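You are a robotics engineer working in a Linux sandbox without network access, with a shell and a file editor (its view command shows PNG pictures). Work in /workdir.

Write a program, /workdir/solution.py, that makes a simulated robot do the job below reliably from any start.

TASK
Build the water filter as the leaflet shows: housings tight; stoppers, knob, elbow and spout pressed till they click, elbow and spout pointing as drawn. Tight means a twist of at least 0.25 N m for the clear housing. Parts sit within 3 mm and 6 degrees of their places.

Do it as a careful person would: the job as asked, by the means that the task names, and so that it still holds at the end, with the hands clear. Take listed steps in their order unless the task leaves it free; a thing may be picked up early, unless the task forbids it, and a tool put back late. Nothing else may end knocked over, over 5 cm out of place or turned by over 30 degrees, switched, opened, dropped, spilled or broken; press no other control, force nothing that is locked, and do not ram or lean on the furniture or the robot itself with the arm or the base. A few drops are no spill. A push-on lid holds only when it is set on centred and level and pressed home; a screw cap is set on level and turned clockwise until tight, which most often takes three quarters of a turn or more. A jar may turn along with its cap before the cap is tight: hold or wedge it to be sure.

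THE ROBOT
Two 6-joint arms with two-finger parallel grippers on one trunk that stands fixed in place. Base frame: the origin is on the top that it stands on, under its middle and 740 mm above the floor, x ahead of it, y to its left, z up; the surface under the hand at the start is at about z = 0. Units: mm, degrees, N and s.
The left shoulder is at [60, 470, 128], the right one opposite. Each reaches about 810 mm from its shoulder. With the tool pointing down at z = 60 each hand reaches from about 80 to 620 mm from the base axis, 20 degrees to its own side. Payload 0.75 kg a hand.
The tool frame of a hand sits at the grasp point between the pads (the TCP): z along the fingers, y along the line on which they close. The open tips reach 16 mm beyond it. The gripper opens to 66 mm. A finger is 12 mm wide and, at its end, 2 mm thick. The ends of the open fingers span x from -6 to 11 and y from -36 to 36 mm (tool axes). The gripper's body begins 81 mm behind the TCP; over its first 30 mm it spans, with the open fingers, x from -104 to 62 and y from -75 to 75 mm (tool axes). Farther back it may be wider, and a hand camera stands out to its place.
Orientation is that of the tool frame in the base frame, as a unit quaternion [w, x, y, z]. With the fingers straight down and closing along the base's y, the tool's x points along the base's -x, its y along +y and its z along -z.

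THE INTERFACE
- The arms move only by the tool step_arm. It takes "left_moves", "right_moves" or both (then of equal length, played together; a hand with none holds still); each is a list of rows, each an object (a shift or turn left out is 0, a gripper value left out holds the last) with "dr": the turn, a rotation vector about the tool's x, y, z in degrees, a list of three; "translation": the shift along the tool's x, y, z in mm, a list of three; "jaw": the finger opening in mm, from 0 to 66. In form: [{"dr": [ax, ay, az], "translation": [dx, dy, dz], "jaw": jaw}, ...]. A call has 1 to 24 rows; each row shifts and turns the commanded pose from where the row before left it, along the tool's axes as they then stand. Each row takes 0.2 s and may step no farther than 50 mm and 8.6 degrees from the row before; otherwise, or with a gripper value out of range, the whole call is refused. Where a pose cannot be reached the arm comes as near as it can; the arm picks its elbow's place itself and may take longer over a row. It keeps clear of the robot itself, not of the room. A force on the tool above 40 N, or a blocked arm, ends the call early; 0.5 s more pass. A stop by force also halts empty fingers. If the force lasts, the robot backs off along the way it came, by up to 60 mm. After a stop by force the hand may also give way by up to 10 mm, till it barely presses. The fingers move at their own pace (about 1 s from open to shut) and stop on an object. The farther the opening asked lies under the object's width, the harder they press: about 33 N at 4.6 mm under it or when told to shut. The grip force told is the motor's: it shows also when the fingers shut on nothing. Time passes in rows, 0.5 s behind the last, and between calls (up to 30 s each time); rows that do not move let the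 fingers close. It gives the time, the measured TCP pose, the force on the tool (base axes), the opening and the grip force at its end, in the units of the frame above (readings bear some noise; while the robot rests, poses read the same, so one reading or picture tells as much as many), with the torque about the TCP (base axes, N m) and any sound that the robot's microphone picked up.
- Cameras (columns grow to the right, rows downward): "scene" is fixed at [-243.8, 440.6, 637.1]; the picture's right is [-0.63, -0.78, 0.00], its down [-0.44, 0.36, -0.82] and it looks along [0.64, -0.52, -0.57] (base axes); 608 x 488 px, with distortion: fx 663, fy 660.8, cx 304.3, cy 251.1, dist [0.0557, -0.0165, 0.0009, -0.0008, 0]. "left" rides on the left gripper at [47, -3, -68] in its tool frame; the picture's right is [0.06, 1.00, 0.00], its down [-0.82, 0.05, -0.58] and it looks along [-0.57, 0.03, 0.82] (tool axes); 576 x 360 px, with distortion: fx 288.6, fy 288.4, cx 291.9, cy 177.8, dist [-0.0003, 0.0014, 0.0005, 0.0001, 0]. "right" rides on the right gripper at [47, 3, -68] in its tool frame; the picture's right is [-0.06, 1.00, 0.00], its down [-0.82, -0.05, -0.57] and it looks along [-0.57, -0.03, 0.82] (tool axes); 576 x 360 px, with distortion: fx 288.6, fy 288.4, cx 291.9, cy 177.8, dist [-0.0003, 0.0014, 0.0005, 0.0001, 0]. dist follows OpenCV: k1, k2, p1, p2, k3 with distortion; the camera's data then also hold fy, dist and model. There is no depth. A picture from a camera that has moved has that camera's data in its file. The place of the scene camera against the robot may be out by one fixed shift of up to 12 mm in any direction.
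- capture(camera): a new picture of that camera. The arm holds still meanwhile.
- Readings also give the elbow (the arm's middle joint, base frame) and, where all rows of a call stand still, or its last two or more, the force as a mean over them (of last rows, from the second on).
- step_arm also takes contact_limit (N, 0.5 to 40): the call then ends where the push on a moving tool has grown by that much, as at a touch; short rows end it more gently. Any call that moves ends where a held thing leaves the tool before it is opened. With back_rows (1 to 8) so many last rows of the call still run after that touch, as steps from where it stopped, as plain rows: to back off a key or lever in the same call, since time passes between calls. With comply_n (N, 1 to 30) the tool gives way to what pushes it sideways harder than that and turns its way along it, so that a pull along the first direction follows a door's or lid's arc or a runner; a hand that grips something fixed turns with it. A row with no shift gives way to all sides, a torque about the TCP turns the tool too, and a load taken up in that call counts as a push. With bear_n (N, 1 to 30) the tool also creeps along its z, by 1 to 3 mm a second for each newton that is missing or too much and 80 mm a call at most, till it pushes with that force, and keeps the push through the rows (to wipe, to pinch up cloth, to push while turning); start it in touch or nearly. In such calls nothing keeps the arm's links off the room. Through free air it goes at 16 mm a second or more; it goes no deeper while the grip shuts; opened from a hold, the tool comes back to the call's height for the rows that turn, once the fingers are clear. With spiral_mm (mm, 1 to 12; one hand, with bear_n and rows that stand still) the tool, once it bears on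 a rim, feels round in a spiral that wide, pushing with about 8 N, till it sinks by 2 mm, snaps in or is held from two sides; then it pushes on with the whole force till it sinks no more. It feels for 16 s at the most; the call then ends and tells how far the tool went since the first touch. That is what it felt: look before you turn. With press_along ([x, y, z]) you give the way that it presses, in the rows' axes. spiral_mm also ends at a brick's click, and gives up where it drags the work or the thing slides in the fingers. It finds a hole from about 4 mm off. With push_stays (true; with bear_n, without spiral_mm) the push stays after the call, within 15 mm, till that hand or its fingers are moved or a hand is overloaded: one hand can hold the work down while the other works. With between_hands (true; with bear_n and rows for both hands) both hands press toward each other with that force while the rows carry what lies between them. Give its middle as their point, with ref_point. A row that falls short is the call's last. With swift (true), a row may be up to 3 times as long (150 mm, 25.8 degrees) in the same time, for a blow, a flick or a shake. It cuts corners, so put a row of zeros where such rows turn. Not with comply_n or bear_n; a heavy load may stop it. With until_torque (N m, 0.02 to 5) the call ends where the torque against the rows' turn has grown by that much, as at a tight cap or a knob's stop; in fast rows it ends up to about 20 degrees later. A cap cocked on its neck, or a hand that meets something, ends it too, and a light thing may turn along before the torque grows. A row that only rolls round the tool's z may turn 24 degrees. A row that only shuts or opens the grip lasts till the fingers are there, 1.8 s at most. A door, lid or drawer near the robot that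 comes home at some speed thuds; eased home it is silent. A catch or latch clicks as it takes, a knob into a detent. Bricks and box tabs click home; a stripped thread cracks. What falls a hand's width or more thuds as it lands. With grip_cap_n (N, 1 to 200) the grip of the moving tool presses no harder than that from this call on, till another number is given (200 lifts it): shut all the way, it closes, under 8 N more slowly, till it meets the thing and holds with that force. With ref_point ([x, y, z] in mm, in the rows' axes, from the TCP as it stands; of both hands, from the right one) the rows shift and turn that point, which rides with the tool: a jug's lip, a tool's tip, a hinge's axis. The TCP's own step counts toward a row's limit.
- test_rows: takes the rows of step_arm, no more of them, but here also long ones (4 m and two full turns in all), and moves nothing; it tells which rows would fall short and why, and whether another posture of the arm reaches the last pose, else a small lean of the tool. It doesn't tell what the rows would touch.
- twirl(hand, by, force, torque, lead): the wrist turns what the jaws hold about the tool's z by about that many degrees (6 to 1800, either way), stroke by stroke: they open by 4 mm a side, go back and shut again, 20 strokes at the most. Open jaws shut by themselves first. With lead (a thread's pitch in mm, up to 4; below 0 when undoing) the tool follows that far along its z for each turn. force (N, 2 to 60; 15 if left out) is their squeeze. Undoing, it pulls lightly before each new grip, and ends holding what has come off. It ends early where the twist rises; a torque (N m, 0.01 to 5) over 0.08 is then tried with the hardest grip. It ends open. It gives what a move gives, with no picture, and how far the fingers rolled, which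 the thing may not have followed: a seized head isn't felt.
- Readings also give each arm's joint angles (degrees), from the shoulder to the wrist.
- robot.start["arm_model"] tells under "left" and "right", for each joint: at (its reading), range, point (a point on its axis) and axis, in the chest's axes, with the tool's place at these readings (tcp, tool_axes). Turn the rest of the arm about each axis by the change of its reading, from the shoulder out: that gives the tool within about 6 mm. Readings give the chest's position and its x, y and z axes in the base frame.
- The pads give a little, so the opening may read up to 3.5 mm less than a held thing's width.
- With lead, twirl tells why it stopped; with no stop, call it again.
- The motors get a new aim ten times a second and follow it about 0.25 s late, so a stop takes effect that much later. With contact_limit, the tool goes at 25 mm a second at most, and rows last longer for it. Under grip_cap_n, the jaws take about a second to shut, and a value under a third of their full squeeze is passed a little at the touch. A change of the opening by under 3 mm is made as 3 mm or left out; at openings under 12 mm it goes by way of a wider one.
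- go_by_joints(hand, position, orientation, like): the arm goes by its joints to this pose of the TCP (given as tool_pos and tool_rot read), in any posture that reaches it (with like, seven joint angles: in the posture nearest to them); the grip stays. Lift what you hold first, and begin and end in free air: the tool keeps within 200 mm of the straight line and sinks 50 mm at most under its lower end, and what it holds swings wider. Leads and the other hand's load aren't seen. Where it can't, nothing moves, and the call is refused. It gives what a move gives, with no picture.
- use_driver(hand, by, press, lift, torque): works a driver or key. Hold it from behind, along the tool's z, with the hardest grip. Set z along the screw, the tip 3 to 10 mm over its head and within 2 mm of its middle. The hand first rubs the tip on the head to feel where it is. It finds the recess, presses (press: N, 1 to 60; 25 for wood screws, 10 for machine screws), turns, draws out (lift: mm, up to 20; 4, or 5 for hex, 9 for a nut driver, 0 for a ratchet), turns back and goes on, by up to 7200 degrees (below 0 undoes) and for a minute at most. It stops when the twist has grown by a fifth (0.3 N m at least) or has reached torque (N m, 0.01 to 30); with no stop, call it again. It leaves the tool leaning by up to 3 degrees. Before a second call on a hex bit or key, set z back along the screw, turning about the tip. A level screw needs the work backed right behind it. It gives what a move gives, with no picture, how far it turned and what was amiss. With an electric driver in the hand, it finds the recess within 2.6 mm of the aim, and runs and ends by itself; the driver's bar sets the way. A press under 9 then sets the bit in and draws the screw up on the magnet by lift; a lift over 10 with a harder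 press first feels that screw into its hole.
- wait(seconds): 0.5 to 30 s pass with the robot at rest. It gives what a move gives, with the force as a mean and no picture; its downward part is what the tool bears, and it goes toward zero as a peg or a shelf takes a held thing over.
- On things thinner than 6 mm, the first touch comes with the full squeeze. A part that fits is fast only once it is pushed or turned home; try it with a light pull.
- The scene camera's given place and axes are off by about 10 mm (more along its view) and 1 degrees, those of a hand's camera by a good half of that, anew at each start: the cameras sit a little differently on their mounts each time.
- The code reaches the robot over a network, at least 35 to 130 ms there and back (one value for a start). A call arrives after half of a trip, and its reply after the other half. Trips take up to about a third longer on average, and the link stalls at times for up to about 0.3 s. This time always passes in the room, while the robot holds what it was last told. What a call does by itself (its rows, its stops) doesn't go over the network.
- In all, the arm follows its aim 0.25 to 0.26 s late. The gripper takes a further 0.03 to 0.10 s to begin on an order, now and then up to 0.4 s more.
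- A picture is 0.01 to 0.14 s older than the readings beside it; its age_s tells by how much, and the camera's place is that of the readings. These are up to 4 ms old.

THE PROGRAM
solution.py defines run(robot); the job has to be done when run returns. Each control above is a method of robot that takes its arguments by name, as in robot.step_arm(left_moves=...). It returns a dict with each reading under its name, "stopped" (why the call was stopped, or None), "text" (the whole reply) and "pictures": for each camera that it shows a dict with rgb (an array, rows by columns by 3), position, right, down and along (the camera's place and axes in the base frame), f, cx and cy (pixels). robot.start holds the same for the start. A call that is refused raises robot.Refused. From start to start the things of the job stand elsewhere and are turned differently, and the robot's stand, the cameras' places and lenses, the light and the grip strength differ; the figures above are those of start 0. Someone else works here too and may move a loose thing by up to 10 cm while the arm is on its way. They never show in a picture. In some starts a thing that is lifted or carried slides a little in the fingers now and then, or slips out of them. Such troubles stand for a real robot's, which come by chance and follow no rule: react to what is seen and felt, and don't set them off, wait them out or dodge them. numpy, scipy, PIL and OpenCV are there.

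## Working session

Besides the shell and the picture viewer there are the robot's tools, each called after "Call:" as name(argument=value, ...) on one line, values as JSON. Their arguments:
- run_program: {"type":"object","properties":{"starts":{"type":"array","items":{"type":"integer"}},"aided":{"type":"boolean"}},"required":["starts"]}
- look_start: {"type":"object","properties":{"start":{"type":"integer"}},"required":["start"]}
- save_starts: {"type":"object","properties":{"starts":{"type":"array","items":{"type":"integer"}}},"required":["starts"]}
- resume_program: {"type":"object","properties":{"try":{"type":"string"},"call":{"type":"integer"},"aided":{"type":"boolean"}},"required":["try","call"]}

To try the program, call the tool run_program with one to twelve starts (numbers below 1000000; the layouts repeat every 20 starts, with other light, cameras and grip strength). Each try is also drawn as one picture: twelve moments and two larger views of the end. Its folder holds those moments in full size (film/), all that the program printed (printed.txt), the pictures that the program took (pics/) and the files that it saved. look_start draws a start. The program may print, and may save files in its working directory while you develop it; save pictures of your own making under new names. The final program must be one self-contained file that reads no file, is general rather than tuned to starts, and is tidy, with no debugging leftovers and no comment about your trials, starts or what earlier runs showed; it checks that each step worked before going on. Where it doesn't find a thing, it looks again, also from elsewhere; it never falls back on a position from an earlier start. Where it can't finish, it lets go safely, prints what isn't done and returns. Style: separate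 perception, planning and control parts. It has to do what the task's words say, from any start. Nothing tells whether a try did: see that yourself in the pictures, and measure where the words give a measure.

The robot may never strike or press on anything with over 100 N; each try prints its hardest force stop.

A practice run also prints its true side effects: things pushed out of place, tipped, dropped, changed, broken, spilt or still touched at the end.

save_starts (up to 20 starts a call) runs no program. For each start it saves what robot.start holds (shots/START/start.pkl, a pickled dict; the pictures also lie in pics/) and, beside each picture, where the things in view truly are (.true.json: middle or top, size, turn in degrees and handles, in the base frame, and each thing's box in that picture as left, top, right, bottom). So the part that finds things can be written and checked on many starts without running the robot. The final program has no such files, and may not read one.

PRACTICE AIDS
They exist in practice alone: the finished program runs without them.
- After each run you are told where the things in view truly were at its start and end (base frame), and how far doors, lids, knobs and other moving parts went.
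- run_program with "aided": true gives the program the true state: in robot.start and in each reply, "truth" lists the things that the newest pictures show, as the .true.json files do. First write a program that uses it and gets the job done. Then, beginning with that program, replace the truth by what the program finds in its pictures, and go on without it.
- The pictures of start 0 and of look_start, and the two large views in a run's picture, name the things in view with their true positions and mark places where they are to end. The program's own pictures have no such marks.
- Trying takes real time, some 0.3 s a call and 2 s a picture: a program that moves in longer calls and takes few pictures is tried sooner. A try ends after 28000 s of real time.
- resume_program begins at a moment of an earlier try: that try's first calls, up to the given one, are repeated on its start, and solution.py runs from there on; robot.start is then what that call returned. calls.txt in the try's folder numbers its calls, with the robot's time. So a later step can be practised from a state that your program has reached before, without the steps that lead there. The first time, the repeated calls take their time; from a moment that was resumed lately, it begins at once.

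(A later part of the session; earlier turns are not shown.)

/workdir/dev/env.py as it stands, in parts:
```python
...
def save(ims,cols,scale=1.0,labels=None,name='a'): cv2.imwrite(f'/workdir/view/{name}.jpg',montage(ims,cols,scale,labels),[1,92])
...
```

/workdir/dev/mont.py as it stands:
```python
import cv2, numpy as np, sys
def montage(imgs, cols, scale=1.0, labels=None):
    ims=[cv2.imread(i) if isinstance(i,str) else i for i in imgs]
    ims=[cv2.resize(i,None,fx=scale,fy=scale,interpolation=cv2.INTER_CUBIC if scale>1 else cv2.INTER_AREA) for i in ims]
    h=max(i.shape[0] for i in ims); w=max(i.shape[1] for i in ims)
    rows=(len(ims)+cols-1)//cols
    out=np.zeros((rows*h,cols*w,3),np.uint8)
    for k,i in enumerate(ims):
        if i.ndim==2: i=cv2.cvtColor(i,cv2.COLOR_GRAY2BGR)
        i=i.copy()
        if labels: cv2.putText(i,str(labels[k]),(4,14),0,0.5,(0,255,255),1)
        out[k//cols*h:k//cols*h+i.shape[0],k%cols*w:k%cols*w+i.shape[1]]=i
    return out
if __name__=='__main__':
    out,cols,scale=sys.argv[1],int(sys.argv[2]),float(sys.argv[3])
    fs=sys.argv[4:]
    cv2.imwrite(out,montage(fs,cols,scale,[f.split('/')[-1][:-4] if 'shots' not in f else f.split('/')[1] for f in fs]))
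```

```bash
cd /workdir && cat src/c_parts.py; cat dev/rec.py; cat dev/stub.py
```

```text
# =============================================================================
# The kit: the shape of each part about its own foot, and where it belongs.
# =============================================================================

def post(x, y, low, high, radius, shows="abs", **options):
    return Cylinder((x, y, low), (x, y, high), radius, shows, **options)


def ridge(start, end, low, high, radius, shows="s"):
    """A low wall with a rounded top, along x or y."""
    return [Box((*np.subtract(start, radius), low), (*np.add(end, radius), high - radius), "", hides=False),
            Cylinder((*start, high - radius), (*end, high - radius), radius, shows, hides=False)]


def fence(middle, half, low, high, radius, corner=0.0, shows="s"):
    (x0, y0), (x1, y1) = np.subtract(middle, half), np.add(middle, half)
    sides = [((x0 + corner, y), (x1 - corner, y)) for y in (y0, y1)]
    sides += [((x, y0 + corner), (x, y1 - corner)) for x in (x0, x1)]
    return [solid for start, end in sides for solid in ridge(start, end, low, high, radius, shows)]


def on_axis(*heights):
    return [(0, 0, z) for z in heights]


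class Pinch:
    """A way to take a part between the pads, told in a frame on the part.

    The pads meet the frame's z axis, depth beyond the TCP, and reach down to the height tip. They
    close along its y turned by one of the yaws, and the hand may lean about that line. Where they
    don't grip, they close only to the width. Where they steer, a pad on a flat face keeps the part from rolling.
    """

    def __init__(self, width, tip, depth, frame=np.eye(4), yaws=(0,), leans=range(-90, 91, 10), cost=0.0,
                 play=6.0, grips=True, presses=True, steers=False):
        self.width, self.tip, self.depth, self.frame = width, tip, depth, frame
        self.yaws, self.leans, self.cost, self.opening = yaws, leans, cost, width + 2 * play
        self.grips, self.presses, self.steers = grips, presses, steers


class Kind:
    """A sort of thing. Turned about its z by a multiple of symmetry it is the same (0: by any angle).

    Rests are its poses on a level floor and perches those on a rack or neck. Marks are the points where it shows
    each colour, and clarity is the share of its edges that a picture shows. It is held with the force grip and
    let go at the height drop, or in the pose slant to its seat where the hand needs that to pass the housings.
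    """

    def __init__(self, name, solids, symmetry=0, pinches=(), rests=(), perches=(), marks=None, clarity=0.8,
                 clicks=False, grip=200.0, drop=0.0, slant=np.eye(4)):
        self.name, self.solids, self.symmetry = name, solids, symmetry
        self.pinches, self.clicks, self.grip, self.drop, self.slant = pinches, clicks, grip, drop, slant
        self.rests, self.perches = list(rests), list(perches)
        self.marks, self.clarity = marks or {"any": on_axis(0)}, clarity
        self.skin = np.vstack([solid.skin() for solid in solids])
        self.bounds = Box(self.skin.min(0) - 5, self.skin.max(0) + 5)
        self.twins = np.array([turn(z=angle) for angle in range(0, 360, symmetry or 15)])


TRAY_TOP = 4.0
TRAY_HALF = np.array([138.5, 128.5])
BASE_HALF = np.array([150.0, 75.0])
DECK = 32.0
NECK_TOP = 48.0
NECKS = [(-95.0, 35.0), (0.0, 35.0), (95.0, 35.0)]
INLET, VALVE, FRAME, OUTLET = [(x, -44.0) for x in (-118.0, -52.0, 30.0, 118.0)]
RING_RACKS = [(-82.0, y, 10.8) for y in (-84.0, 0.0, 84.0)]
ELBOW_RACK, SPOUT_RACK = (-5.0, 70.0, 5.0), (12.0, -91.0, 7.0)

STANDING = np.eye(4)
TRAY_SOLIDS = [Box((-140, -130, -9), (140, 130, 2), "", hides=False)] + fence((0, 0), TRAY_HALF, 0, 11.5, 1.6, 8)
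SPOUT_LINE = ([(0.0, 0.0, z) for z in np.arange(44.0, 104.0, 3.0)]
              + [(44 - 44 * np.cos(a), 0.0, 104 + 44 * np.sin(a)) for a in np.linspace(0, np.pi, 47)]
              + [(88.0, 0.0, 101.0), (88.0, 0.0, 98.0)])

BASE = Kind(
    "base", [Box((*-BASE_HALF, 2), (*BASE_HALF, DECK), "tu", soft=3.0)]
    + [post(*neck, DECK, NECK_TOP, 21, soft=1.9) for neck in NECKS]
    + [post(*neck, NECK_TOP, 65, 5, "bs", soft=2.5) for neck in NECKS]
    + [post(*INLET, DECK, 44.5, 11, "absB", bore=5), post(*VALVE, DECK, 36.3, 12.1),
       post(*VALVE, 36.3, 47, 3.5, ""), post(*OUTLET, DECK, 50.5, 13, "bB", bore=6.6)]
    + fence(FRAME, (38.2, 26.2), DECK, 38, 1.8, shows=""), 360, rests=[STANDING])
LEFT_TRAY = Kind(
    "left tray", TRAY_SOLIDS + [solid for x, y, z in RING_RACKS for side in (-12, 12)
                                for solid in ridge((x - 30, y + side), (x + 30, y + side), 2, z, 2)],
    360, rests=[STANDING], clarity=0.62)
RIGHT_TRAY = Kind(
    "right tray", TRAY_SOLIDS + [post(*ELBOW_RACK[:2], TRAY_TOP, 18, 11, "absB", bore=5),
                                 post(*SPOUT_RACK[:2], TRAY_TOP, 22, 12, "abs")],
    360, rests=[STANDING], clarity=0.62)
RING = Kind(
    "ring", [post(0, 0, 0.4, 4.6, 26, "absAB", bore=21.5, is_open=True)],
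    pinches=[Pinch(52, 0.3, 13, leans=(-10, 0, 10), cost=1.0), Pinch(52, -2.5, 12, leans=range(-50, 51, 10))],
    rests=[STANDING], perches=[shift(z=NECK_TOP - DECK)],
    marks={"blue": [apply(turn(z=angle), (23.7, 0, 2.5)) for angle in range(0, 360, 45)]}, grip=16.0, drop=7.0)
CARTRIDGES = [Kind(
    colour + " cartridge", [post(0, 0, 0, 5, 16.9, "as"), post(0, 0, 5, 89.4, 16.3, "absB", bore=6.5)],
    pinches=[Pinch(33, 52, 8)], rests=[STANDING, shift(z=16.6) @ turn(y=90)],
    marks={colour: on_axis(15, 30, 45, 60)}, clarity=clarity)
    for colour, clarity in (("white", 0.64), ("black", 0.72), ("orange", 0.75))]
STOPPER = Kind(
    "stopper", [post(0, 0, 0, 8, 4.8, "as"), post(0, 0, 8, 17.9, 11.9, "abs", soft=1.0)],
    pinches=[Pinch(23.5, 10.5, 12),
             Pinch(23.5, 1, 12, shift(z=17.9) @ turn(y=180), leans=range(-60, 61, 10), cost=1.0, presses=False)],
    rests=[STANDING, shift(z=11.9) @ turn(y=90), shift(z=3.2) @ turn(y=44), shift(z=17.9) @ turn(y=180)],
    marks={"green": grid_of((-5, 5), (-5, 5), [13])}, clicks=True)
HOUSING = Kind(
    "housing", [post(0, 0, 0, 14, 25.9, "as"), post(0, 0, 14, 116.5, 24.2, "as"),
                post(0, 0, 116.5, 120.3, 25.7), post(0, 0, 120.3, 136, 17.8)],
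    pinches=[Pinch(50.5, 92, 8, play=5.0)], rests=[STANDING, shift(z=25.8) @ turn(y=90)],
    marks={"white": grid_of((-8, 8), (-8, 8), [130])}, clarity=0.58)
CATCHER = Kind(
    "drip catcher", [Box((-35.2, -23.2, 0), (35.2, 23.2, 20.2), soft=2.0),
                     Lines([((x, -13, 20.3), (x, 13, 20.3)) for x in (-21.1, -14.05, 0, 14.05, 21.1)])], 180,
    pinches=[Pinch(46, 9, 10, shift(x), leans=range(-50, 51, 10), cost=abs(x) / 20) for x in (0, -10, 8, -20, 15)],
    rests=[STANDING], marks={"grey": grid_of((-24, 0, 24), (-12, 12), [10])}, clarity=0.68,
    slant=shift(z=3) @ turn(x=8))
KNOB = Kind(
    "knob", [post(0, 0, 0, 17.6, 14.7, glossy=True)],
    pinches=[Pinch(29.5, 4, 10)], rests=[STANDING, shift(z=14.8) @ turn(y=90)],
    marks={"grey": grid_of((-6, 6), (-6, 6), [9])}, clicks=True)
ELBOW = Kind(
    "elbow", [post(0, 0, 0, 13, 4.5, "as"), post(0, 0, 13, 36, 9, soft=1.5),
              Cylinder((0, 0, 26.5), (22, 0, 26.5), 7.5, "bs"), Cylinder((22, 0, 26.5), (26, 0, 26.5), 6.3)], 360,
    pinches=[Pinch(18, 18, 9, yaws=(0, 180), leans=range(-50, 51, 5)),
             Pinch(35, 21, 11.5, shift(8.5), (90, 270), cost=0.3, play=4.5, steers=True),
             Pinch(18, 28, 13, yaws=(-15, 15, 165, 195), leans=range(-50, 51, 5), cost=1.5),
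             Pinch(15, 21, 10, shift(17), (0, 180), range(-20, 21, 5), cost=1.5, presses=False),
             Pinch(35, 5.5, 11.5, shift(8.5, 0, 36) @ turn(x=180), (90, 270), cost=3.0, play=4.5, presses=False)]
    + [Pinch(width, -5, 10, shift(x, 0, z) @ turn(x=side), (0, 180), (-20, 0, 20), cost=0.5, play=4.5, presses=False)
       for width, x, z in ((15, 20, 26.5), (36, 0, 18)) for side in (-90, 90)],
    rests=[shift(z=9) @ turn(x=90), shift(z=9) @ turn(x=-90), shift(z=37.9) @ turn(y=167)], perches=[shift(z=1)],
    marks={"blue": [(24.5, 0, 26.5)], "white": on_axis(17, 24, 31) + [(12, 0, 26.5)]}, clarity=0.6, clicks=True)
SPOUT = Kind(
    "spout", [post(0, 0, 0, 17, 6, "as"), post(0, 0, 17, 42.3, 10), Pipe(SPOUT_LINE, 4.5),
              post(88, 0, 87, 97, 5.5, "s")], 360,
    pinches=[Pinch(9, tip, 9, yaws=yaws, leans=range(0, 71, 10), cost=cost + poor_sight, presses=not cost)
             for tip, cost in ((46, 0.0), (64, 4.0))
             for yaws, poor_sight in ((range(-110, 111, 10), 0.0), (range(120, 241, 20), 1.5))]
    + [Pinch(20, 24, 9, yaws=range(0, 360, 30), cost=4.0, presses=False)],
    rests=[shift(z=8) @ turn(x=92), shift(z=8) @ turn(x=-92)], perches=[shift(z=1)],
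    marks={"any": SPOUT_LINE[::12]}, clarity=0.56, clicks=True)
ARCH_PINCHES = [Pinch(9, -8, 8, shift(44, 0, 104) @ turn(y=30) @ shift(z=44) @ turn(x=side), (0, 180),
                      range(-70, 71, 10), cost=abs(side) / 30, play=10.0, presses=False) for side in range(-40, 41, 20)]

# The leaflet, step by step: kinds of parts and their seats in the frame of the base.
STEPS = [[(RING, shift(*neck, DECK)) for neck in NECKS],
         [(kind, shift(*neck, 48.7)) for kind, neck in zip(CARTRIDGES, NECKS)],
         [(STOPPER, shift(*neck, 131.3)) for neck in NECKS],
         [(HOUSING, shift(*neck, 46.0)) for neck in NECKS],
         [(CATCHER, shift(*FRAME, DECK)), (KNOB, shift(*VALVE, 37.6)), (ELBOW, shift(*INLET, 32.5) @ turn(z=180))],
         [(SPOUT, shift(*OUTLET, 34.3) @ turn(z=180))]]
PARTS = [kind for step in STEPS for kind, _ in step]
THREAD_PITCH, THREAD_LENGTH = 3.0, 9.3
TRAYS = [LEFT_TRAY, RIGHT_TRAY]
RACKS = {RING: (LEFT_TRAY, RING_RACKS), ELBOW: (RIGHT_TRAY, [ELBOW_RACK]), SPOUT: (RIGHT_TRAY, [SPOUT_RACK])}
SPARE_RACKS = {ELBOW: (BASE, [(*OUTLET, 37.0)]), SPOUT: (BASE, [(*OUTLET, 38.0)])}


# ---- dev recorder ----
import pickle as _pickle, time as _time, traceback as _tb, sys as _sys, json as _json
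np.set_printoptions(precision=1, suppress=True, linewidth=220)
_LOG = open('log.txt', 'w'); _VIEWS = open('views.pkl', 'wb'); _N = dict(calls=0, views=0, t=0, truth=None)
def log(*a):
    print(f"[{_N['calls']}]", *[round(float(x), 2) if isinstance(x, (float, np.floating)) else x for x in a], file=_LOG); _LOG.flush()
class Rec:
    def __init__(s, robot): s._r = robot; s.start = robot.start; s.Refused = robot.Refused; s.truth = robot.start.get('truth')
    def __getattr__(s, name):
        def call(**kw):
            if _N['calls'] > MAX_CALLS: raise RuntimeError('too many calls')
            r = getattr(s._r, name)(**kw); _N['calls'] += 1; s.truth = _N['truth'] = r.get('truth'); _N['t'] = r.get('time', _N['t'])
            if name == 'capture':
                s.pic = list(r['pictures'].values())[0]
                if 'heard' in r.get('text', ''): log('CAPTURE', r['text'][:300])
            else:
                extra = [l for l in r['text'].split('\n') if l and not l.startswith(('left_', 'right_', 'chest', 'time', 'left joints allow', 'right joints allow', 'truth', 'stops so far'))]
                if extra or r['stopped']: log('<<', ' | '.join(extra)[:170])
            return r
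        return call
def _wrap(owner, name, after=None, before=None):
    f = owner[name] if isinstance(owner, dict) else getattr(owner, name)
    def g(*a, **k):
        if before: before(*a, **k)
        r = f(*a, **k)
        if after: after(r, *a, **k)
        return r
    if isinstance(owner, dict): owner[name] = g
    else: setattr(owner, name, staticmethod(g) if isinstance(owner.__dict__[name], staticmethod) else g)
def _looked(v, self):
    v.number = _N['views']; _N['views'] += 1; pic = dict(self.robot.pic); pic['rgb'] = cv2.imencode('.jpg', np.asarray(pic['rgb']), [cv2.IMWRITE_JPEG_QUALITY, 98, cv2.IMWRITE_JPEG_SAMPLING_FACTOR, cv2.IMWRITE_JPEG_SAMPLING_FACTOR_444])[1]; W = _N['job'].world
    _pickle.dump(dict(n=v.number, call=_N['calls'], tag=_sys._getframe(2).f_code.co_name, side=self.side, pic=pic, joints=v.joints, jaw=v.jaw, errors=self.model.errors.copy(), mount0=self.model.nominal_mount, truth=self.robot.truth,
                      load=self.held and (self.held.kind.name, self.in_hand), world=[(t.kind.name, t.pose.copy()) for t in W.things if t is not self.held and t.kind.rests]), _VIEWS); _VIEWS.flush()
_wrap(Arm, 'look', _looked)
_TN = {'white cartridge': 'sediment', 'black cartridge': 'carbon', 'orange cartridge': 'ceramic'}
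def tstr(t):
    c = sorted([u for u in _N['truth'] or [] if _TN.get(t.kind.name, t.kind.name) in u['name']], key=lambda u: length(u['centre'] - t.middle))
    return f"TRUE {np.array(c[0]['centre'])} y{c[0]['yaw']} t{c[0]['tilt']}" if c else ''
def pstr(t): return f"{t.kind.name} {t.middle} y{wrap(heading(t.pose[:3, 0]) + 180):.0f} t{angle_between(t.pose[:3, 2], UP):.0f}"
def _fit(tag, kind, f, pose): log(' ', tag, f"v{_N['views'] - 1} q{quality(kind, f):.2f} n{f.count}", f.pose[:3, 3] - pose[:3, 3], turn_of(f.pose @ inverse(pose)))
_G = globals()
_wrap(_G, 'track', lambda f, fitter, kind, pose, reach=1: reach == 1 and _fit('track', kind, f, pose))
_wrap(_G, 'track_socket', lambda f, fitter, pose, seat: log('  socket', f'{f.score:.2f} n{f.count}', (f.pose @ inverse(pose) @ seat - seat)[:3, 3], turn_of(f.pose @ inverse(pose))))
_wrap(_G, 'track_in_hand', lambda f, v, r: _fit('inhand', v.load[0].kind, f, v.tool @ v.load[1]))
_wrap(_G, 'track_roll', lambda f, fitter, kind, pose: _fit('rollfit', kind, f, pose))
_wrap(Handler, '_roll', lambda r, s, arm, m, t: log('  ROLL', r, tstr(Thing(arm.held.kind, t)), tstr(s.world.base)))
_wrap(Finder, 'find', lambda r, s, c, rad, *a, **k: log('  find', f"v{_N['views'] - 1} r{rad}", s.kind.name, [f"{s.merit(f):.2f} {pstr(Thing(s.kind, f.pose))[len(s.kind.name):]}" for f in r]))
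_wrap(Handler, 'take', None, lambda s, m: log('MOVE', pstr(m.thing), m.side, f'w{m.hold.pinch.width} lean{m.hold.lean} cost{m.cost:.1f} ->', m.end[:3, 3], f'd{m.source.depth},{m.place.depth}', f"{_N['t']:.0f}s"))
_wrap(Handler, '_grip', lambda arm, s, m, *a: log('  grip jaw', arm.jaw, arm.reply[arm.side + '_gripper_force'], 'off', to_vector(inverse(m.hold.tool) @ arm.hold.tool)[:3], tstr(m.thing)))
_wrap(Handler, '_lower', lambda r, s, arm, T, p: log('  lower', 'ok' if r else 'BLOCKED', (arm.tool @ arm.in_hand - T)[:3, 3], 'f', arm.force))
_wrap(Arm, 'bear', lambda r, arm, pose, F, point=(0, 0, 0): F[2] < -5 and log('  bear', -F[2], apply(arm.tool, point), 'f', arm.force))
_wrap(Handler, '_look_back', lambda r, s, arm, t: log('  put', pstr(t), 'sure' if t.sure else 'UNSURE', tstr(t)))
_wrap(Handler, '_grip_anew', lambda r, s, arm, hold, seat: log('ANEW', to_vector(inverse(hold.tool) @ arm.hold.tool), arm.jaw))
_TW = []
_wrap(Screwing, 'make_stroke', lambda r, s: s.tight and log('  stroke', s.arm.side, s.stroke, 'lean', s.hold.lean, 'free', np.round(100 * np.array(s.free_twists)).astype(int)))
_wrap(Screwing, '_turn_to', lambda r, s, *a, **k: _TW.append(round(100 * s.arm.moment[2])))
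_wrap(Screwing, '_wind_up', lambda r, s: log('  windup', round(s.turned), s.tight, _TW), lambda s: _TW.__init__([round(100 * s.arm.moment[2])]))
_wrap(Handler, 'screw', lambda r, *a: log('SCREWED', r))
_wrap(Handler, 'press_home', lambda r, *a: log('POKE', a[1].clicked))
for _n in ('pressing_stance', 'steering_stance'): _wrap(Planner, _n, lambda m, s, t, _n=_n: log('STANCE', _n[:5], pstr(t), 'askew', min(askew(t, q) for q in s.world.seats(t.kind)), m.side, f'w{m.hold.pinch.width} lean{m.hold.lean} cost{m.cost:.1f}'))
_wrap(Scout, 'examine', lambda r, s, t, *a: log('EXAMINE', r, pstr(t), tstr(t)))
_wrap(Scout, 'search', None, lambda s, t: log('SEARCH', pstr(t), tstr(t)))
_wrap(Job, '_recover', None, lambda s, e: log('FAILURE', repr(e), [f.name for f in _tb.extract_tb(e.__traceback__) if f.name != 'g'][2:]))
def _snapshot(job, *a):
    arms = [dict({k: getattr(a, k) for k in ('command', 'goal', 'sag', 'leaning', 'joints', 'jaw')}, E=a.model.errors, M=a.model.nominal_mount) for a in job.rig.arms.values()]
    _pickle.dump((_N['calls'], [(t.kind.name, t.pose, t.mounted, t.sure) for t in job.world.things], arms, [[(k.name, p) for k, p in s] for s in job.open_steps]), _SNAPS); _SNAPS.flush()
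_SNAPS = open('snaps.pkl', 'wb'); _wrap(Job, '_advance', None, _snapshot)
_wrap(Job, '__init__', lambda r, s, robot: _N.update(job=s))
def restore(robot, folder, call):
    f = open(f'/workdir/runs/{folder}/snaps.pkl', 'rb'); K = {k.name: k for k in list(_G.values()) + CARTRIDGES if isinstance(k, Kind)}
    while (d := _pickle.load(f))[0] < call: pass
    assert d[0] == call, d[0]
    robot.start = _pickle.load(open('/workdir/shots/0/start.pkl', 'rb')); job = Job(robot); W = job.world; W.things = []; _N['calls'] = call
    for n, p, m, s in [e for e in d[1] if e[0] in K]: t = W.add(K[n], p); t.mounted, t.sure = m, s
    for a, s in zip(job.rig.arms.values(), d[2]): a.model.nominal_mount = s.pop('M'); a.model.set_errors(s.pop('E')); a.__dict__.update(s)
    job.open_steps = [[(K[n], p) for n, p in s] for s in d[3]]; return job
_run = run
def run(robot):
    robot = Rec(robot); t = _time.process_time()
    try:
        if not RESUME: return _run(robot)
        job = restore(robot, *RESUME); EXPERIMENT(job); job.stand_clear()
    except GiveUp as e: log('GIVEUP', e)
    except Exception: log(_tb.format_exc()); print('dev: exception')
    finally: log('END', f"{_N['t']:.0f}s cpu {_time.process_time() - t:.0f}s views {_N['views']}")
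MAX_CALLS = 1700; RESUME = None; EXPERIMENT = Job.build
import glob as _glob, os as _os
_os.environ['OPENBLAS_NUM_THREADS'] = '1'
for _f in sorted(_glob.glob('/workdir/src/*.py')) + ['/workdir/dev/rec.py', '/workdir/dev/exp.py']:
    exec(compile(open(_f).read(), _f, 'exec'))
```

```bash
cd /workdir && ls runs/068_start501/pics/*.png | wc -l && python3 - <<'E'
import glob
from PIL import Image, ImageDraw
p=sorted(glob.glob('runs/068_start501/pics/*.png'))
print([x.split('/')[-1][:-4] for x in p[-75:]])
E
awk 'NR>1{if($2-t>12) print $0, "gap", $2-t} {t=$2}' runs/068_start501/calls.txt | tail -30
```

```text
121
['351_left', '368_left', '372_left', '383_left', '399_left', '403_right', '413_right', '439_right', '442_right', '485_right', '500_right', '525_right', '529_right', '577_right', '589_right', '616_right', '619_right', '664_right', '680_right', '687_right', '689_right', '691_right', '693_right', '695_right', '697_right', '700_right', '702_right', '704_right', '707_right', '709_right', '711_right', '713_right', '715_right', '717_right', '722_right', '733_right', '751_right', '755_right', '757_right', '759_right', '763_right', '765_right', '767_right', '771_right', '773_right', '775_right', '778_right', '792_right', '801_right', '805_right', '815_right', '823_right', '827_right', '832_right', '843_right', '853_right', '859_right', '862_right', '864_right', '866_right', '869_right', '871_right', '873_right', '876_right', '878_right', '880_right', '882_right', '884_right', '886_right', '888_right', '891_right', '893_right', '895_right', '897_right', '899_right']
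26 63.2 s step_arm gap 12.1
50 147.9 s step_arm gap 35.4
654 1086.0 s step_arm gap 35
660 1127.7 s step_arm gap 35.1
722 1235.2 s step_arm gap 22.3
748 1287.6 s step_arm gap 19.7
811 1387.6 s step_arm gap 29.6
818 1429.4 s step_arm gap 30.9
824 1466.4 s step_arm gap 30.3
830 1503.1 s step_arm gap 30.1
836 1539.6 s step_arm gap 29.8
842 1577.3 s step_arm gap 31
```

View /workdir/view/a.jpg

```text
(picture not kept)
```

```bash
cd /workdir && python3 - <<'E'
import glob
from PIL import Image, ImageDraw
names=['664_right','680_right','687_right','689_right','691_right','693_right','695_right','697_right','700_right']
out=Image.new('RGB',(576*3,360*3))
for i,n in enumerate(names):
    im=Image.open(f'runs/068_start501/pics/{n}.png').convert('RGB'); ImageDraw.Draw(im).text((5,5),n,fill=(255,255,0))
    out.paste(im,(576*(i%3),360*(i//3)))
out.save('view/b.jpg',quality=92)
E
sed -n 608,656p runs/068_start501/calls.txt | tr '\n' ';'; cat src/h_world.py; cat dev/env.py
```

```text
608 968.5 s step_arm;609 970.7 s step_arm;610 972.3 s step_arm;611 973.5 s step_arm;612 978.9 s step_arm;613 982.5 s step_arm;614 982.6 s capture;615 983.4 s step_arm;616 984.2 s step_arm;617 985.0 s step_arm;618 986.3 s step_arm;619 987.1 s step_arm;620 987.9 s step_arm;621 988.7 s step_arm;622 989.6 s step_arm;623 991.3 s step_arm;624 992.5 s step_arm;625 994.1 s step_arm;626 999.5 s step_arm;627 1003.7 s step_arm;628 1005.3 s step_arm;629 1005.4 s capture;630 1006.8 s step_arm;631 1007.6 s step_arm;632 1008.5 s step_arm;633 1013.9 s step_arm;634 1015.1 s step_arm;635 1016.7 s step_arm;636 1016.8 s capture;637 1020.7 s step_arm;638 1020.8 s capture;639 1023.5 s step_arm;640 1023.5 s capture;641 1030.4 s step_arm;642 1030.5 s capture;643 1032.8 s step_arm;644 1032.9 s capture;645 1035.6 s step_arm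;646 1035.7 s capture;647 1039.7 s step_arm;648 1044.3 s step_arm;649 1044.4 s capture;650 1047.7 s step_arm;651 1047.8 s capture;652 1050.9 s step_arm;653 1051.0 s capture;654 1086.0 s step_arm;655 1086.1 s capture;656 1089.4 s step_arm;

# =============================================================================
# Planning, part one: what stands where, and how near an arm comes to it.
# =============================================================================

FINGER_TIP = 15.7
TABLE_GIVE = 2.0
FAR_ENOUGH = 30.0
LEAFLET = Kind("leaflet", [Box((0, -250, -160), (500, 250, 0))], slant=turn(y=-58))
WALL = Kind("wall", [Box((0, -900, 0), (80, 900, 700))])
LEAFLET_DEPTH = 190.0
TRUNK = Kind("trunk", [post(0, 0, 0, 900, 65)] + [post(60, y, 0, 95, 125) for y in (-470, 470)])
PARKED_ARM = [Box((-130, -60, -60), (60, 60, 350)), Box((-130, -75, 235), (380, 75, 520))]
HAND_SOLIDS = [Box((-6, -9, -10), (12, 9, 16)), Box((-20, -24, -40), (18, 24, -10)),
               Box((-26, -38, -73), (26, 38, -40)), Box((-18, -75, -98), (18, 75, -73)),
               Box((18, -18, -98), (64, 18, -68)), Box((-108, -26, -136), (30, 26, -95))]
UNEXPLORED = Kind("unexplored space", [Box((100, -750, 0), (600, 600, 175))])


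class Thing:
    """One part, tray or obstacle. It is mounted once it sits on the base, and sure while its pose is trusted."""

    def __init__(self, kind, pose):
        self.kind, self.pose = kind, pose
        self.mounted, self.clicked, self.sure = False, False, True

    @property
    def middle(self):
        return apply(self.pose, (self.kind.bounds.low + self.kind.bounds.high) / 2)


class World:
    """All things that have been found. Until the table is explored, the space over it counts as taken."""

    def __init__(self):
        self.things, self.still_arms = [Thing(TRUNK, np.eye(4))], []
        self.add(UNEXPLORED, np.eye(4))
        for y in (-500, 0, 500):
            self.add(LEAFLET, shift(450, y) @ LEAFLET.slant)

    def add(self, kind, pose):
        self.things.append(Thing(kind, pose))
        return self.things[-1]

    def all(self, *kinds):
        return [thing for thing in self.things if thing.kind in kinds]

    @property
    def base(self):
        return self.all(BASE)[0]

    def mark_explored(self):
        """Frees the space over the table. The leaflet leans against the wall right behind the trays."""
        self.things = [thing for thing in self.things if thing.kind not in (UNEXPLORED, LEAFLET)]
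        foot = shift(*np.mean([tray.pose[:2, 3] for tray in self.all(*TRAYS)], axis=0)) @ shift(TRAY_HALF[0] - 5)
        self.add(LEAFLET, foot @ LEAFLET.slant)
        self.add(WALL, foot @ shift(LEAFLET_DEPTH))

    def move(self, moved, pose):
        """Gives a thing a new pose. Trays and base stay level, and the base takes along what is mounted on it."""
        change = (pose if moved.kind.pinches else self.at_rest(moved.kind, pose)) @ inverse(moved.pose)
        for thing in self.things:
            if thing is moved or (thing.mounted and moved.kind is BASE):
                thing.pose = change @ thing.pose

    def floor(self, points):
        """The height of the table, tray or base under each point."""
        heights = np.zeros(np.shape(points)[:-1])
        for thing in self.all(*TRAYS, BASE):
            half, top = (BASE_HALF, DECK) if thing.kind is BASE else (TRAY_HALF, TRAY_TOP)
            heights = np.where((np.abs(apply(inverse(thing.pose), points)[..., :2]) < half).all(-1), top, heights)
        return heights

    def at_rest(self, kind, pose):
        """The pose nearest to this one in which such a thing rests flat on a floor or rack."""
        rest = min(kind.rests, key=lambda rest: angle_between(rest[2, :3], pose[2, :3]))
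        middle, up = Thing(kind, pose).middle, pose[:3, :3] @ rest[2, :3]
        level = shift(*middle) @ turn(*unit(np.cross(up, UP)) * angle_between(up, UP)) @ shift(*-middle) @ pose
        floors = [self.floor(middle) if kind.pinches else 0.0] + [RING_RACKS[0][2], NECK_TOP] * (kind is RING)
        level[2, 3] = rest[2, 3] + min(floors, key=lambda floor: abs(floor + rest[2, 3] - level[2, 3]))
        return level

    def sunk(self, kind, pose):
        """How deep a pose that is measured too low would put a part in its floor."""
        skin = apply(pose, kind.skin)
        return np.clip(self.floor(skin.mean(0)) - skin[:, 2].min(), 0, 5)

    def seats(self, kind):
        return [self.base.pose @ seat for step in STEPS for part, seat in step if part is kind]

    def blockers(self, *skip):
        """The things that may hide others."""
        return [thing for thing in self.all(BASE, *PARTS) + self.still_arms if thing not in skip]

    def loose(self, *kinds):
        return [thing for thing in self.all(*kinds) if not thing.mounted]

    def gaps(self, balls, skip=None, floor=True):
        """The free space round each ball (x, y, z, radius), up to FAR_ENOUGH. It may leave out the floors."""
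        points, radii = balls[..., :3].reshape(-1, 3), balls[..., 3].ravel()
        gaps = np.full(len(points), FAR_ENOUGH)
        if floor:
            gaps = np.minimum(gaps, points[:, 2] + TABLE_GIVE - radii)
        for thing in self.things + self.still_arms:
            if thing is skip:
                continue
            bounds = thing.kind.bounds
            top = apply(thing.pose, bounds.skin())[:, 2].max()
            near = np.flatnonzero(points[:, 2] - radii < top + gaps)
            local = apply(inverse(thing.pose), points[near])
            close = bounds.distance(local) - radii[near] < gaps[near]
            near, local = near[close], local[close]
            if len(near):
                solids = [solid for solid in thing.kind.solids if floor or solid is not TRAY_SOLIDS[0]]
                gaps[near] = np.minimum(gaps[near], distance_to(solids, local) - radii[near])
        return gaps.reshape(balls.shape[:-1])

    def depth_of(self, thing, pose):
        """How far the thing has to rise from this pose to be free of all that is round it."""
        rises = np.arange(0.0, 160.0, 4.0)
        points = apply(pose, thing.kind.skin) + rises[:, None, None] * UP
        free = self.gaps(as_balls(points), thing).min(1) > 3.5
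        return max(0.0, rises[free.argmax()] - 4.0)


def arm_as_thing(model, joints):
    """An arm that holds still, as a thing in the way and in the sight of the other one."""
    links = model.links(joints)
    line = [apply(inverse(links[5]), links[number][:3, 3]) for number in (1, 2, 4)] + [(0, 0, -136)]
    return Thing(Kind("arm", HAND_SOLIDS + [Cylinder(a, b, 55) for a, b in zip(line, line[1:])]), links[5])


def as_balls(points, radius=0.0):
    return np.concatenate([points, np.full(np.shape(points)[:-1] + (1,), radius)], -1)


def finger_balls():
    """Balls along the four long edges of a finger; y counts outward from the pad."""
    balls = []
    for back in (0.8, 5, 10, 16, 23, 31, 40, 50, 60):
        radius = 0.9 + 0.1 * back
        balls += [(x, y, FINGER_TIP - back, radius)
                  for x in (-1.8 - 0.36 * back + radius, 8.3 + 0.2 * back - radius)
                  for y in (0.1 * back + radius, 2.0 + 0.44 * back - radius)]
    return np.array(balls + [(16, 20, -53, 13), (-16, 20, -53, 14), (8, 28, -66, 14), (-16, 30, -66, 16)])


FINGER_BALLS = finger_balls()
PALM_BALLS = np.array(
    [(x, y, -85.5, 13) for x in (-6, 6) for y in range(-63, 64, 14)]
    + [(*corner, 5) for corner in grid_of((-14, 14), (-71, 71), (-94, -77))]
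    + [(51, y, -83, 17) for y in (-8, 8)] + [(x, y, -113, 23) for x in (-91, -72) for y in (-6, 6)]
    + [(28, 0, -98, 18), (-13, 0, -118, 36), (0, 0, -155, 40), (0, 0, -195, 42)], float)
LINK_BALLS = {1: np.array([(0, 0, 160, 45), (0, 0, 225, 45), (15, 0, 290, 50)], float),
              2: np.array([(0, 0, z, 45) for z in range(0, 300, 45)], float)}


def hand_balls(jaw):
    finger = FINGER_BALLS + (0, jaw / 2, 0, 0)
    return np.vstack([finger, finger * (1, -1, 1, 1), PALM_BALLS])


def carried(poses, balls):
    """These balls as each of many poses carries them."""
    points = balls[:, :3] @ np.swapaxes(poses[..., :3, :3], -1, -2) + poses[..., None, :3, 3]
    return np.concatenate([points, np.broadcast_to(balls[:, 3:], points.shape[:-1] + (1,))], -1)


def arm_gaps(world, model, joints, hand, skip=None, floor=True):
    """The least free space round the whole arm for each row of joint angles, with the other arm parked."""
    links = model.links(joints)
    balls = np.concatenate([carried(links[number], balls) for number, balls in {**LINK_BALLS, 5: hand}.items()], -2)
    to_other_arm = distance_to(PARKED_ARM, balls[..., :3] - model.root[:3, 3] * (1, -1, 1)) - balls[..., 3]
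    return np.minimum(world.gaps(balls, skip, floor), to_other_arm).min(-1)
import glob, pickle, sys, json, time, os
os.environ['OPENBLAS_NUM_THREADS']='1'
sys.path.insert(0,'/workdir/dev')
for _f in sorted(glob.glob('/workdir/src/*.py')): exec(compile(open(_f).read(),_f,'exec'))
from mont import montage
np.set_printoptions(precision=2, suppress=True, linewidth=200)
def draw(v,items,scale=1.5,step=4,in_hand=False,mask=False):
    im=np.clip(v.image[:,:,::-1],0,255).astype(np.uint8).copy()
    if mask: im[v.free==0,0]=160
    im=cv2.resize(im,None,fx=scale,fy=scale,interpolation=cv2.INTER_CUBIC)
    for it in items:
        for c in Fitter([v],it[0],in_hand=in_hand).contours(it[1],step):
            for u in c.pixels: cv2.circle(im,tuple(np.round(((u+.5)*scale-.5)*16).astype(int).tolist()),11,it[2] if len(it)>2 else (0,0,255),-1,cv2.LINE_AA,4)
    return im
def save(ims,cols,scale=1.0,labels=None,name='a'): cv2.imwrite(f'/workdir/view/{name}.jpg',montage(ims,cols,scale,labels),[1,92])
def load_views(run):
    out=[]; f=open(f'/workdir/runs/{run}/views.pkl','rb')
    while True:
        try: out.append(pickle.load(f))
        except Exception: return out
_ST=pickle.load(open('/workdir/shots/0/start.pkl','rb'))
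def mkview(d,errors=None,load=None):
    if d.get('load'): load=(Thing(KINDS[d['load'][0]],np.eye(4)),d['load'][1])
    m=ArmModel(d['side'],_ST); m.nominal_mount=d['mount0']; m.set_errors(d['errors'] if errors is None else errors)
    pic=dict(d['pic']); pic['rgb']=cv2.imdecode(pic['rgb'],1)
    v=View(pic,m,d['joints'],d['jaw'],load); v.truth=d['truth']; v.number=d['n']; return v
def crop(v,items,centre,size,out=400,step=3,in_hand=False,flip=True):
    c=v.pixels(np.array([centre],float))[0]; d=apply(inverse(v.pose),centre)[2]; half=size/2*v.focal[0]/d; s=out/(2*half)
    sg=-1 if flip else 1
    M=np.array([[sg*s,0,out/2-sg*s*c[0]],[0,sg*s,out/2-sg*s*c[1]]])
    im=cv2.warpAffine(np.clip(v.image[:,:,::-1],0,255).astype(np.uint8),M,(out,out),flags=cv2.INTER_CUBIC)
    for it in items:
        for k in Fitter([v],it[0],in_hand=in_hand).contours(it[1],step):
            for u in k.pixels@M[:,:2].T+M[:,2]: cv2.circle(im,tuple(np.round(u*16).astype(int).tolist()),14,it[2] if len(it)>2 else (0,0,255),-1,cv2.LINE_AA,4)
    return im
def strength(v,solids,T,px=1.5,blockers=()):
    cs=Fitter([v],solids,blockers).contours(T,px)
    if not cs: return np.zeros(0)
    c=cs[0]; return length(sample(v.slope_x,c.pixels)*c.normals[:,:1]+sample(v.slope_y,c.pixels)*c.normals[:,1:])
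def tune(par,build,vts,keys,span=1.5,N=9):
    for k in keys:
        ds=np.linspace(-span,span,N); sc=[]
        for d in ds:
            S=build({**par,k:par[k]+d}); sc.append(np.mean(np.sqrt(np.concatenate([strength(v,S,T) for v,T in vts]))))
        i=int(np.clip(np.argmax(sc),1,N-2)); l,m,r=sc[i-1:i+2]
        par[k]=round(float(par[k]+ds[i]+np.clip(0.5*(l-r)/min(l-2*m+r,-1e-9),-1,1)*(ds[1]-ds[0])),2)
    return par
KINDS={k.name:k for k in list(globals().values())+CARTRIDGES if isinstance(k,Kind)}
def replayed(run):
    E,TH=pickle.load(open(f'/workdir/runs/{run}/replay.pkl','rb')); W=World()
    for n,p in TH:
        if KINDS[n].rests: W.add(KINDS[n],p)
    W.mark_explored(); return W,[mkview(d,E[d['side']=='right']) for d in load_views(run)]
def snap(run,call):
    f=open(f'/workdir/runs/{run}/snaps.pkl','rb')
    while (d:=pickle.load(f))[0]<call: pass
    W=World(); W.things=[]
    for n,p,m,s in [e for e in d[1] if e[0] in KINDS]: t=W.add(KINDS[n],p); t.mounted,t.sure=m,s
    M=[ArmModel(s,_ST) for s in('left','right')]
    for m,s in zip(M,d[2]): m.nominal_mount=s['M']; m.set_errors(s['E'])
    return W,M,[[(KINDS[n],p) for n,p in s] for s in d[3]],d[2]
def world_of(d):
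    W=World()
    for n,p in d['world']: W.add(KINDS[n],p)
    return W
class _Fake:
    def __init__(s,cam,side): s.mount=ArmModel(side,_ST).mount; s.T=cam@inverse(s.mount)
    def tool(s,j): return s.T
def picview(path,jaw):
    j=json.load(open(path[:-4]+'.json')); j['rgb']=cv2.imread(path)[:,:,::-1]
    return View(j,_Fake(given_camera_pose(j),'left' if 'left' in path else 'right'),None,jaw)
def on_base(v,B):
    best=None
    for k in range(6):
        r=np.random.default_rng(k); g=(v.tool@from_vector(r.normal(size=6)*(4,4,4,2,2,2)*(k>0))@inverse(v.tool))@B
        f=Fitter([v],BASE.solids[:1]+[post(*n,157,173,17.8) for n in NECKS]+[post(*n,37,51,25.9,'as') for n in NECKS]+BASE.solids[10:11]).fit(g,spread_about(v.tool,g,[7,7,7,3,3,3]),6)
        if best is None or f.score*f.count>best.score*best.count: best=f
    v.model.T=B@inverse(best.pose)@v.model.T; v.refresh(); return best
def relook(run,name,V,jaw=66.0):
    side='left' if 'left' in name else 'right'; d=[d for d in V if d['side']==side][-1]
    m=ArmModel(side,_ST); m.nominal_mount=d['mount0']; m.set_errors(d['errors']); p=f'/workdir/runs/{run}/pics/{name}'
    j=json.load(open(p+'.json')); j['rgb']=cv2.imread(p+'.png')[:,:,::-1]
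    return View(j,m,solve_chain(m.nominal_root,given_camera_pose(j)@inverse(m.nominal_mount)),jaw)
```

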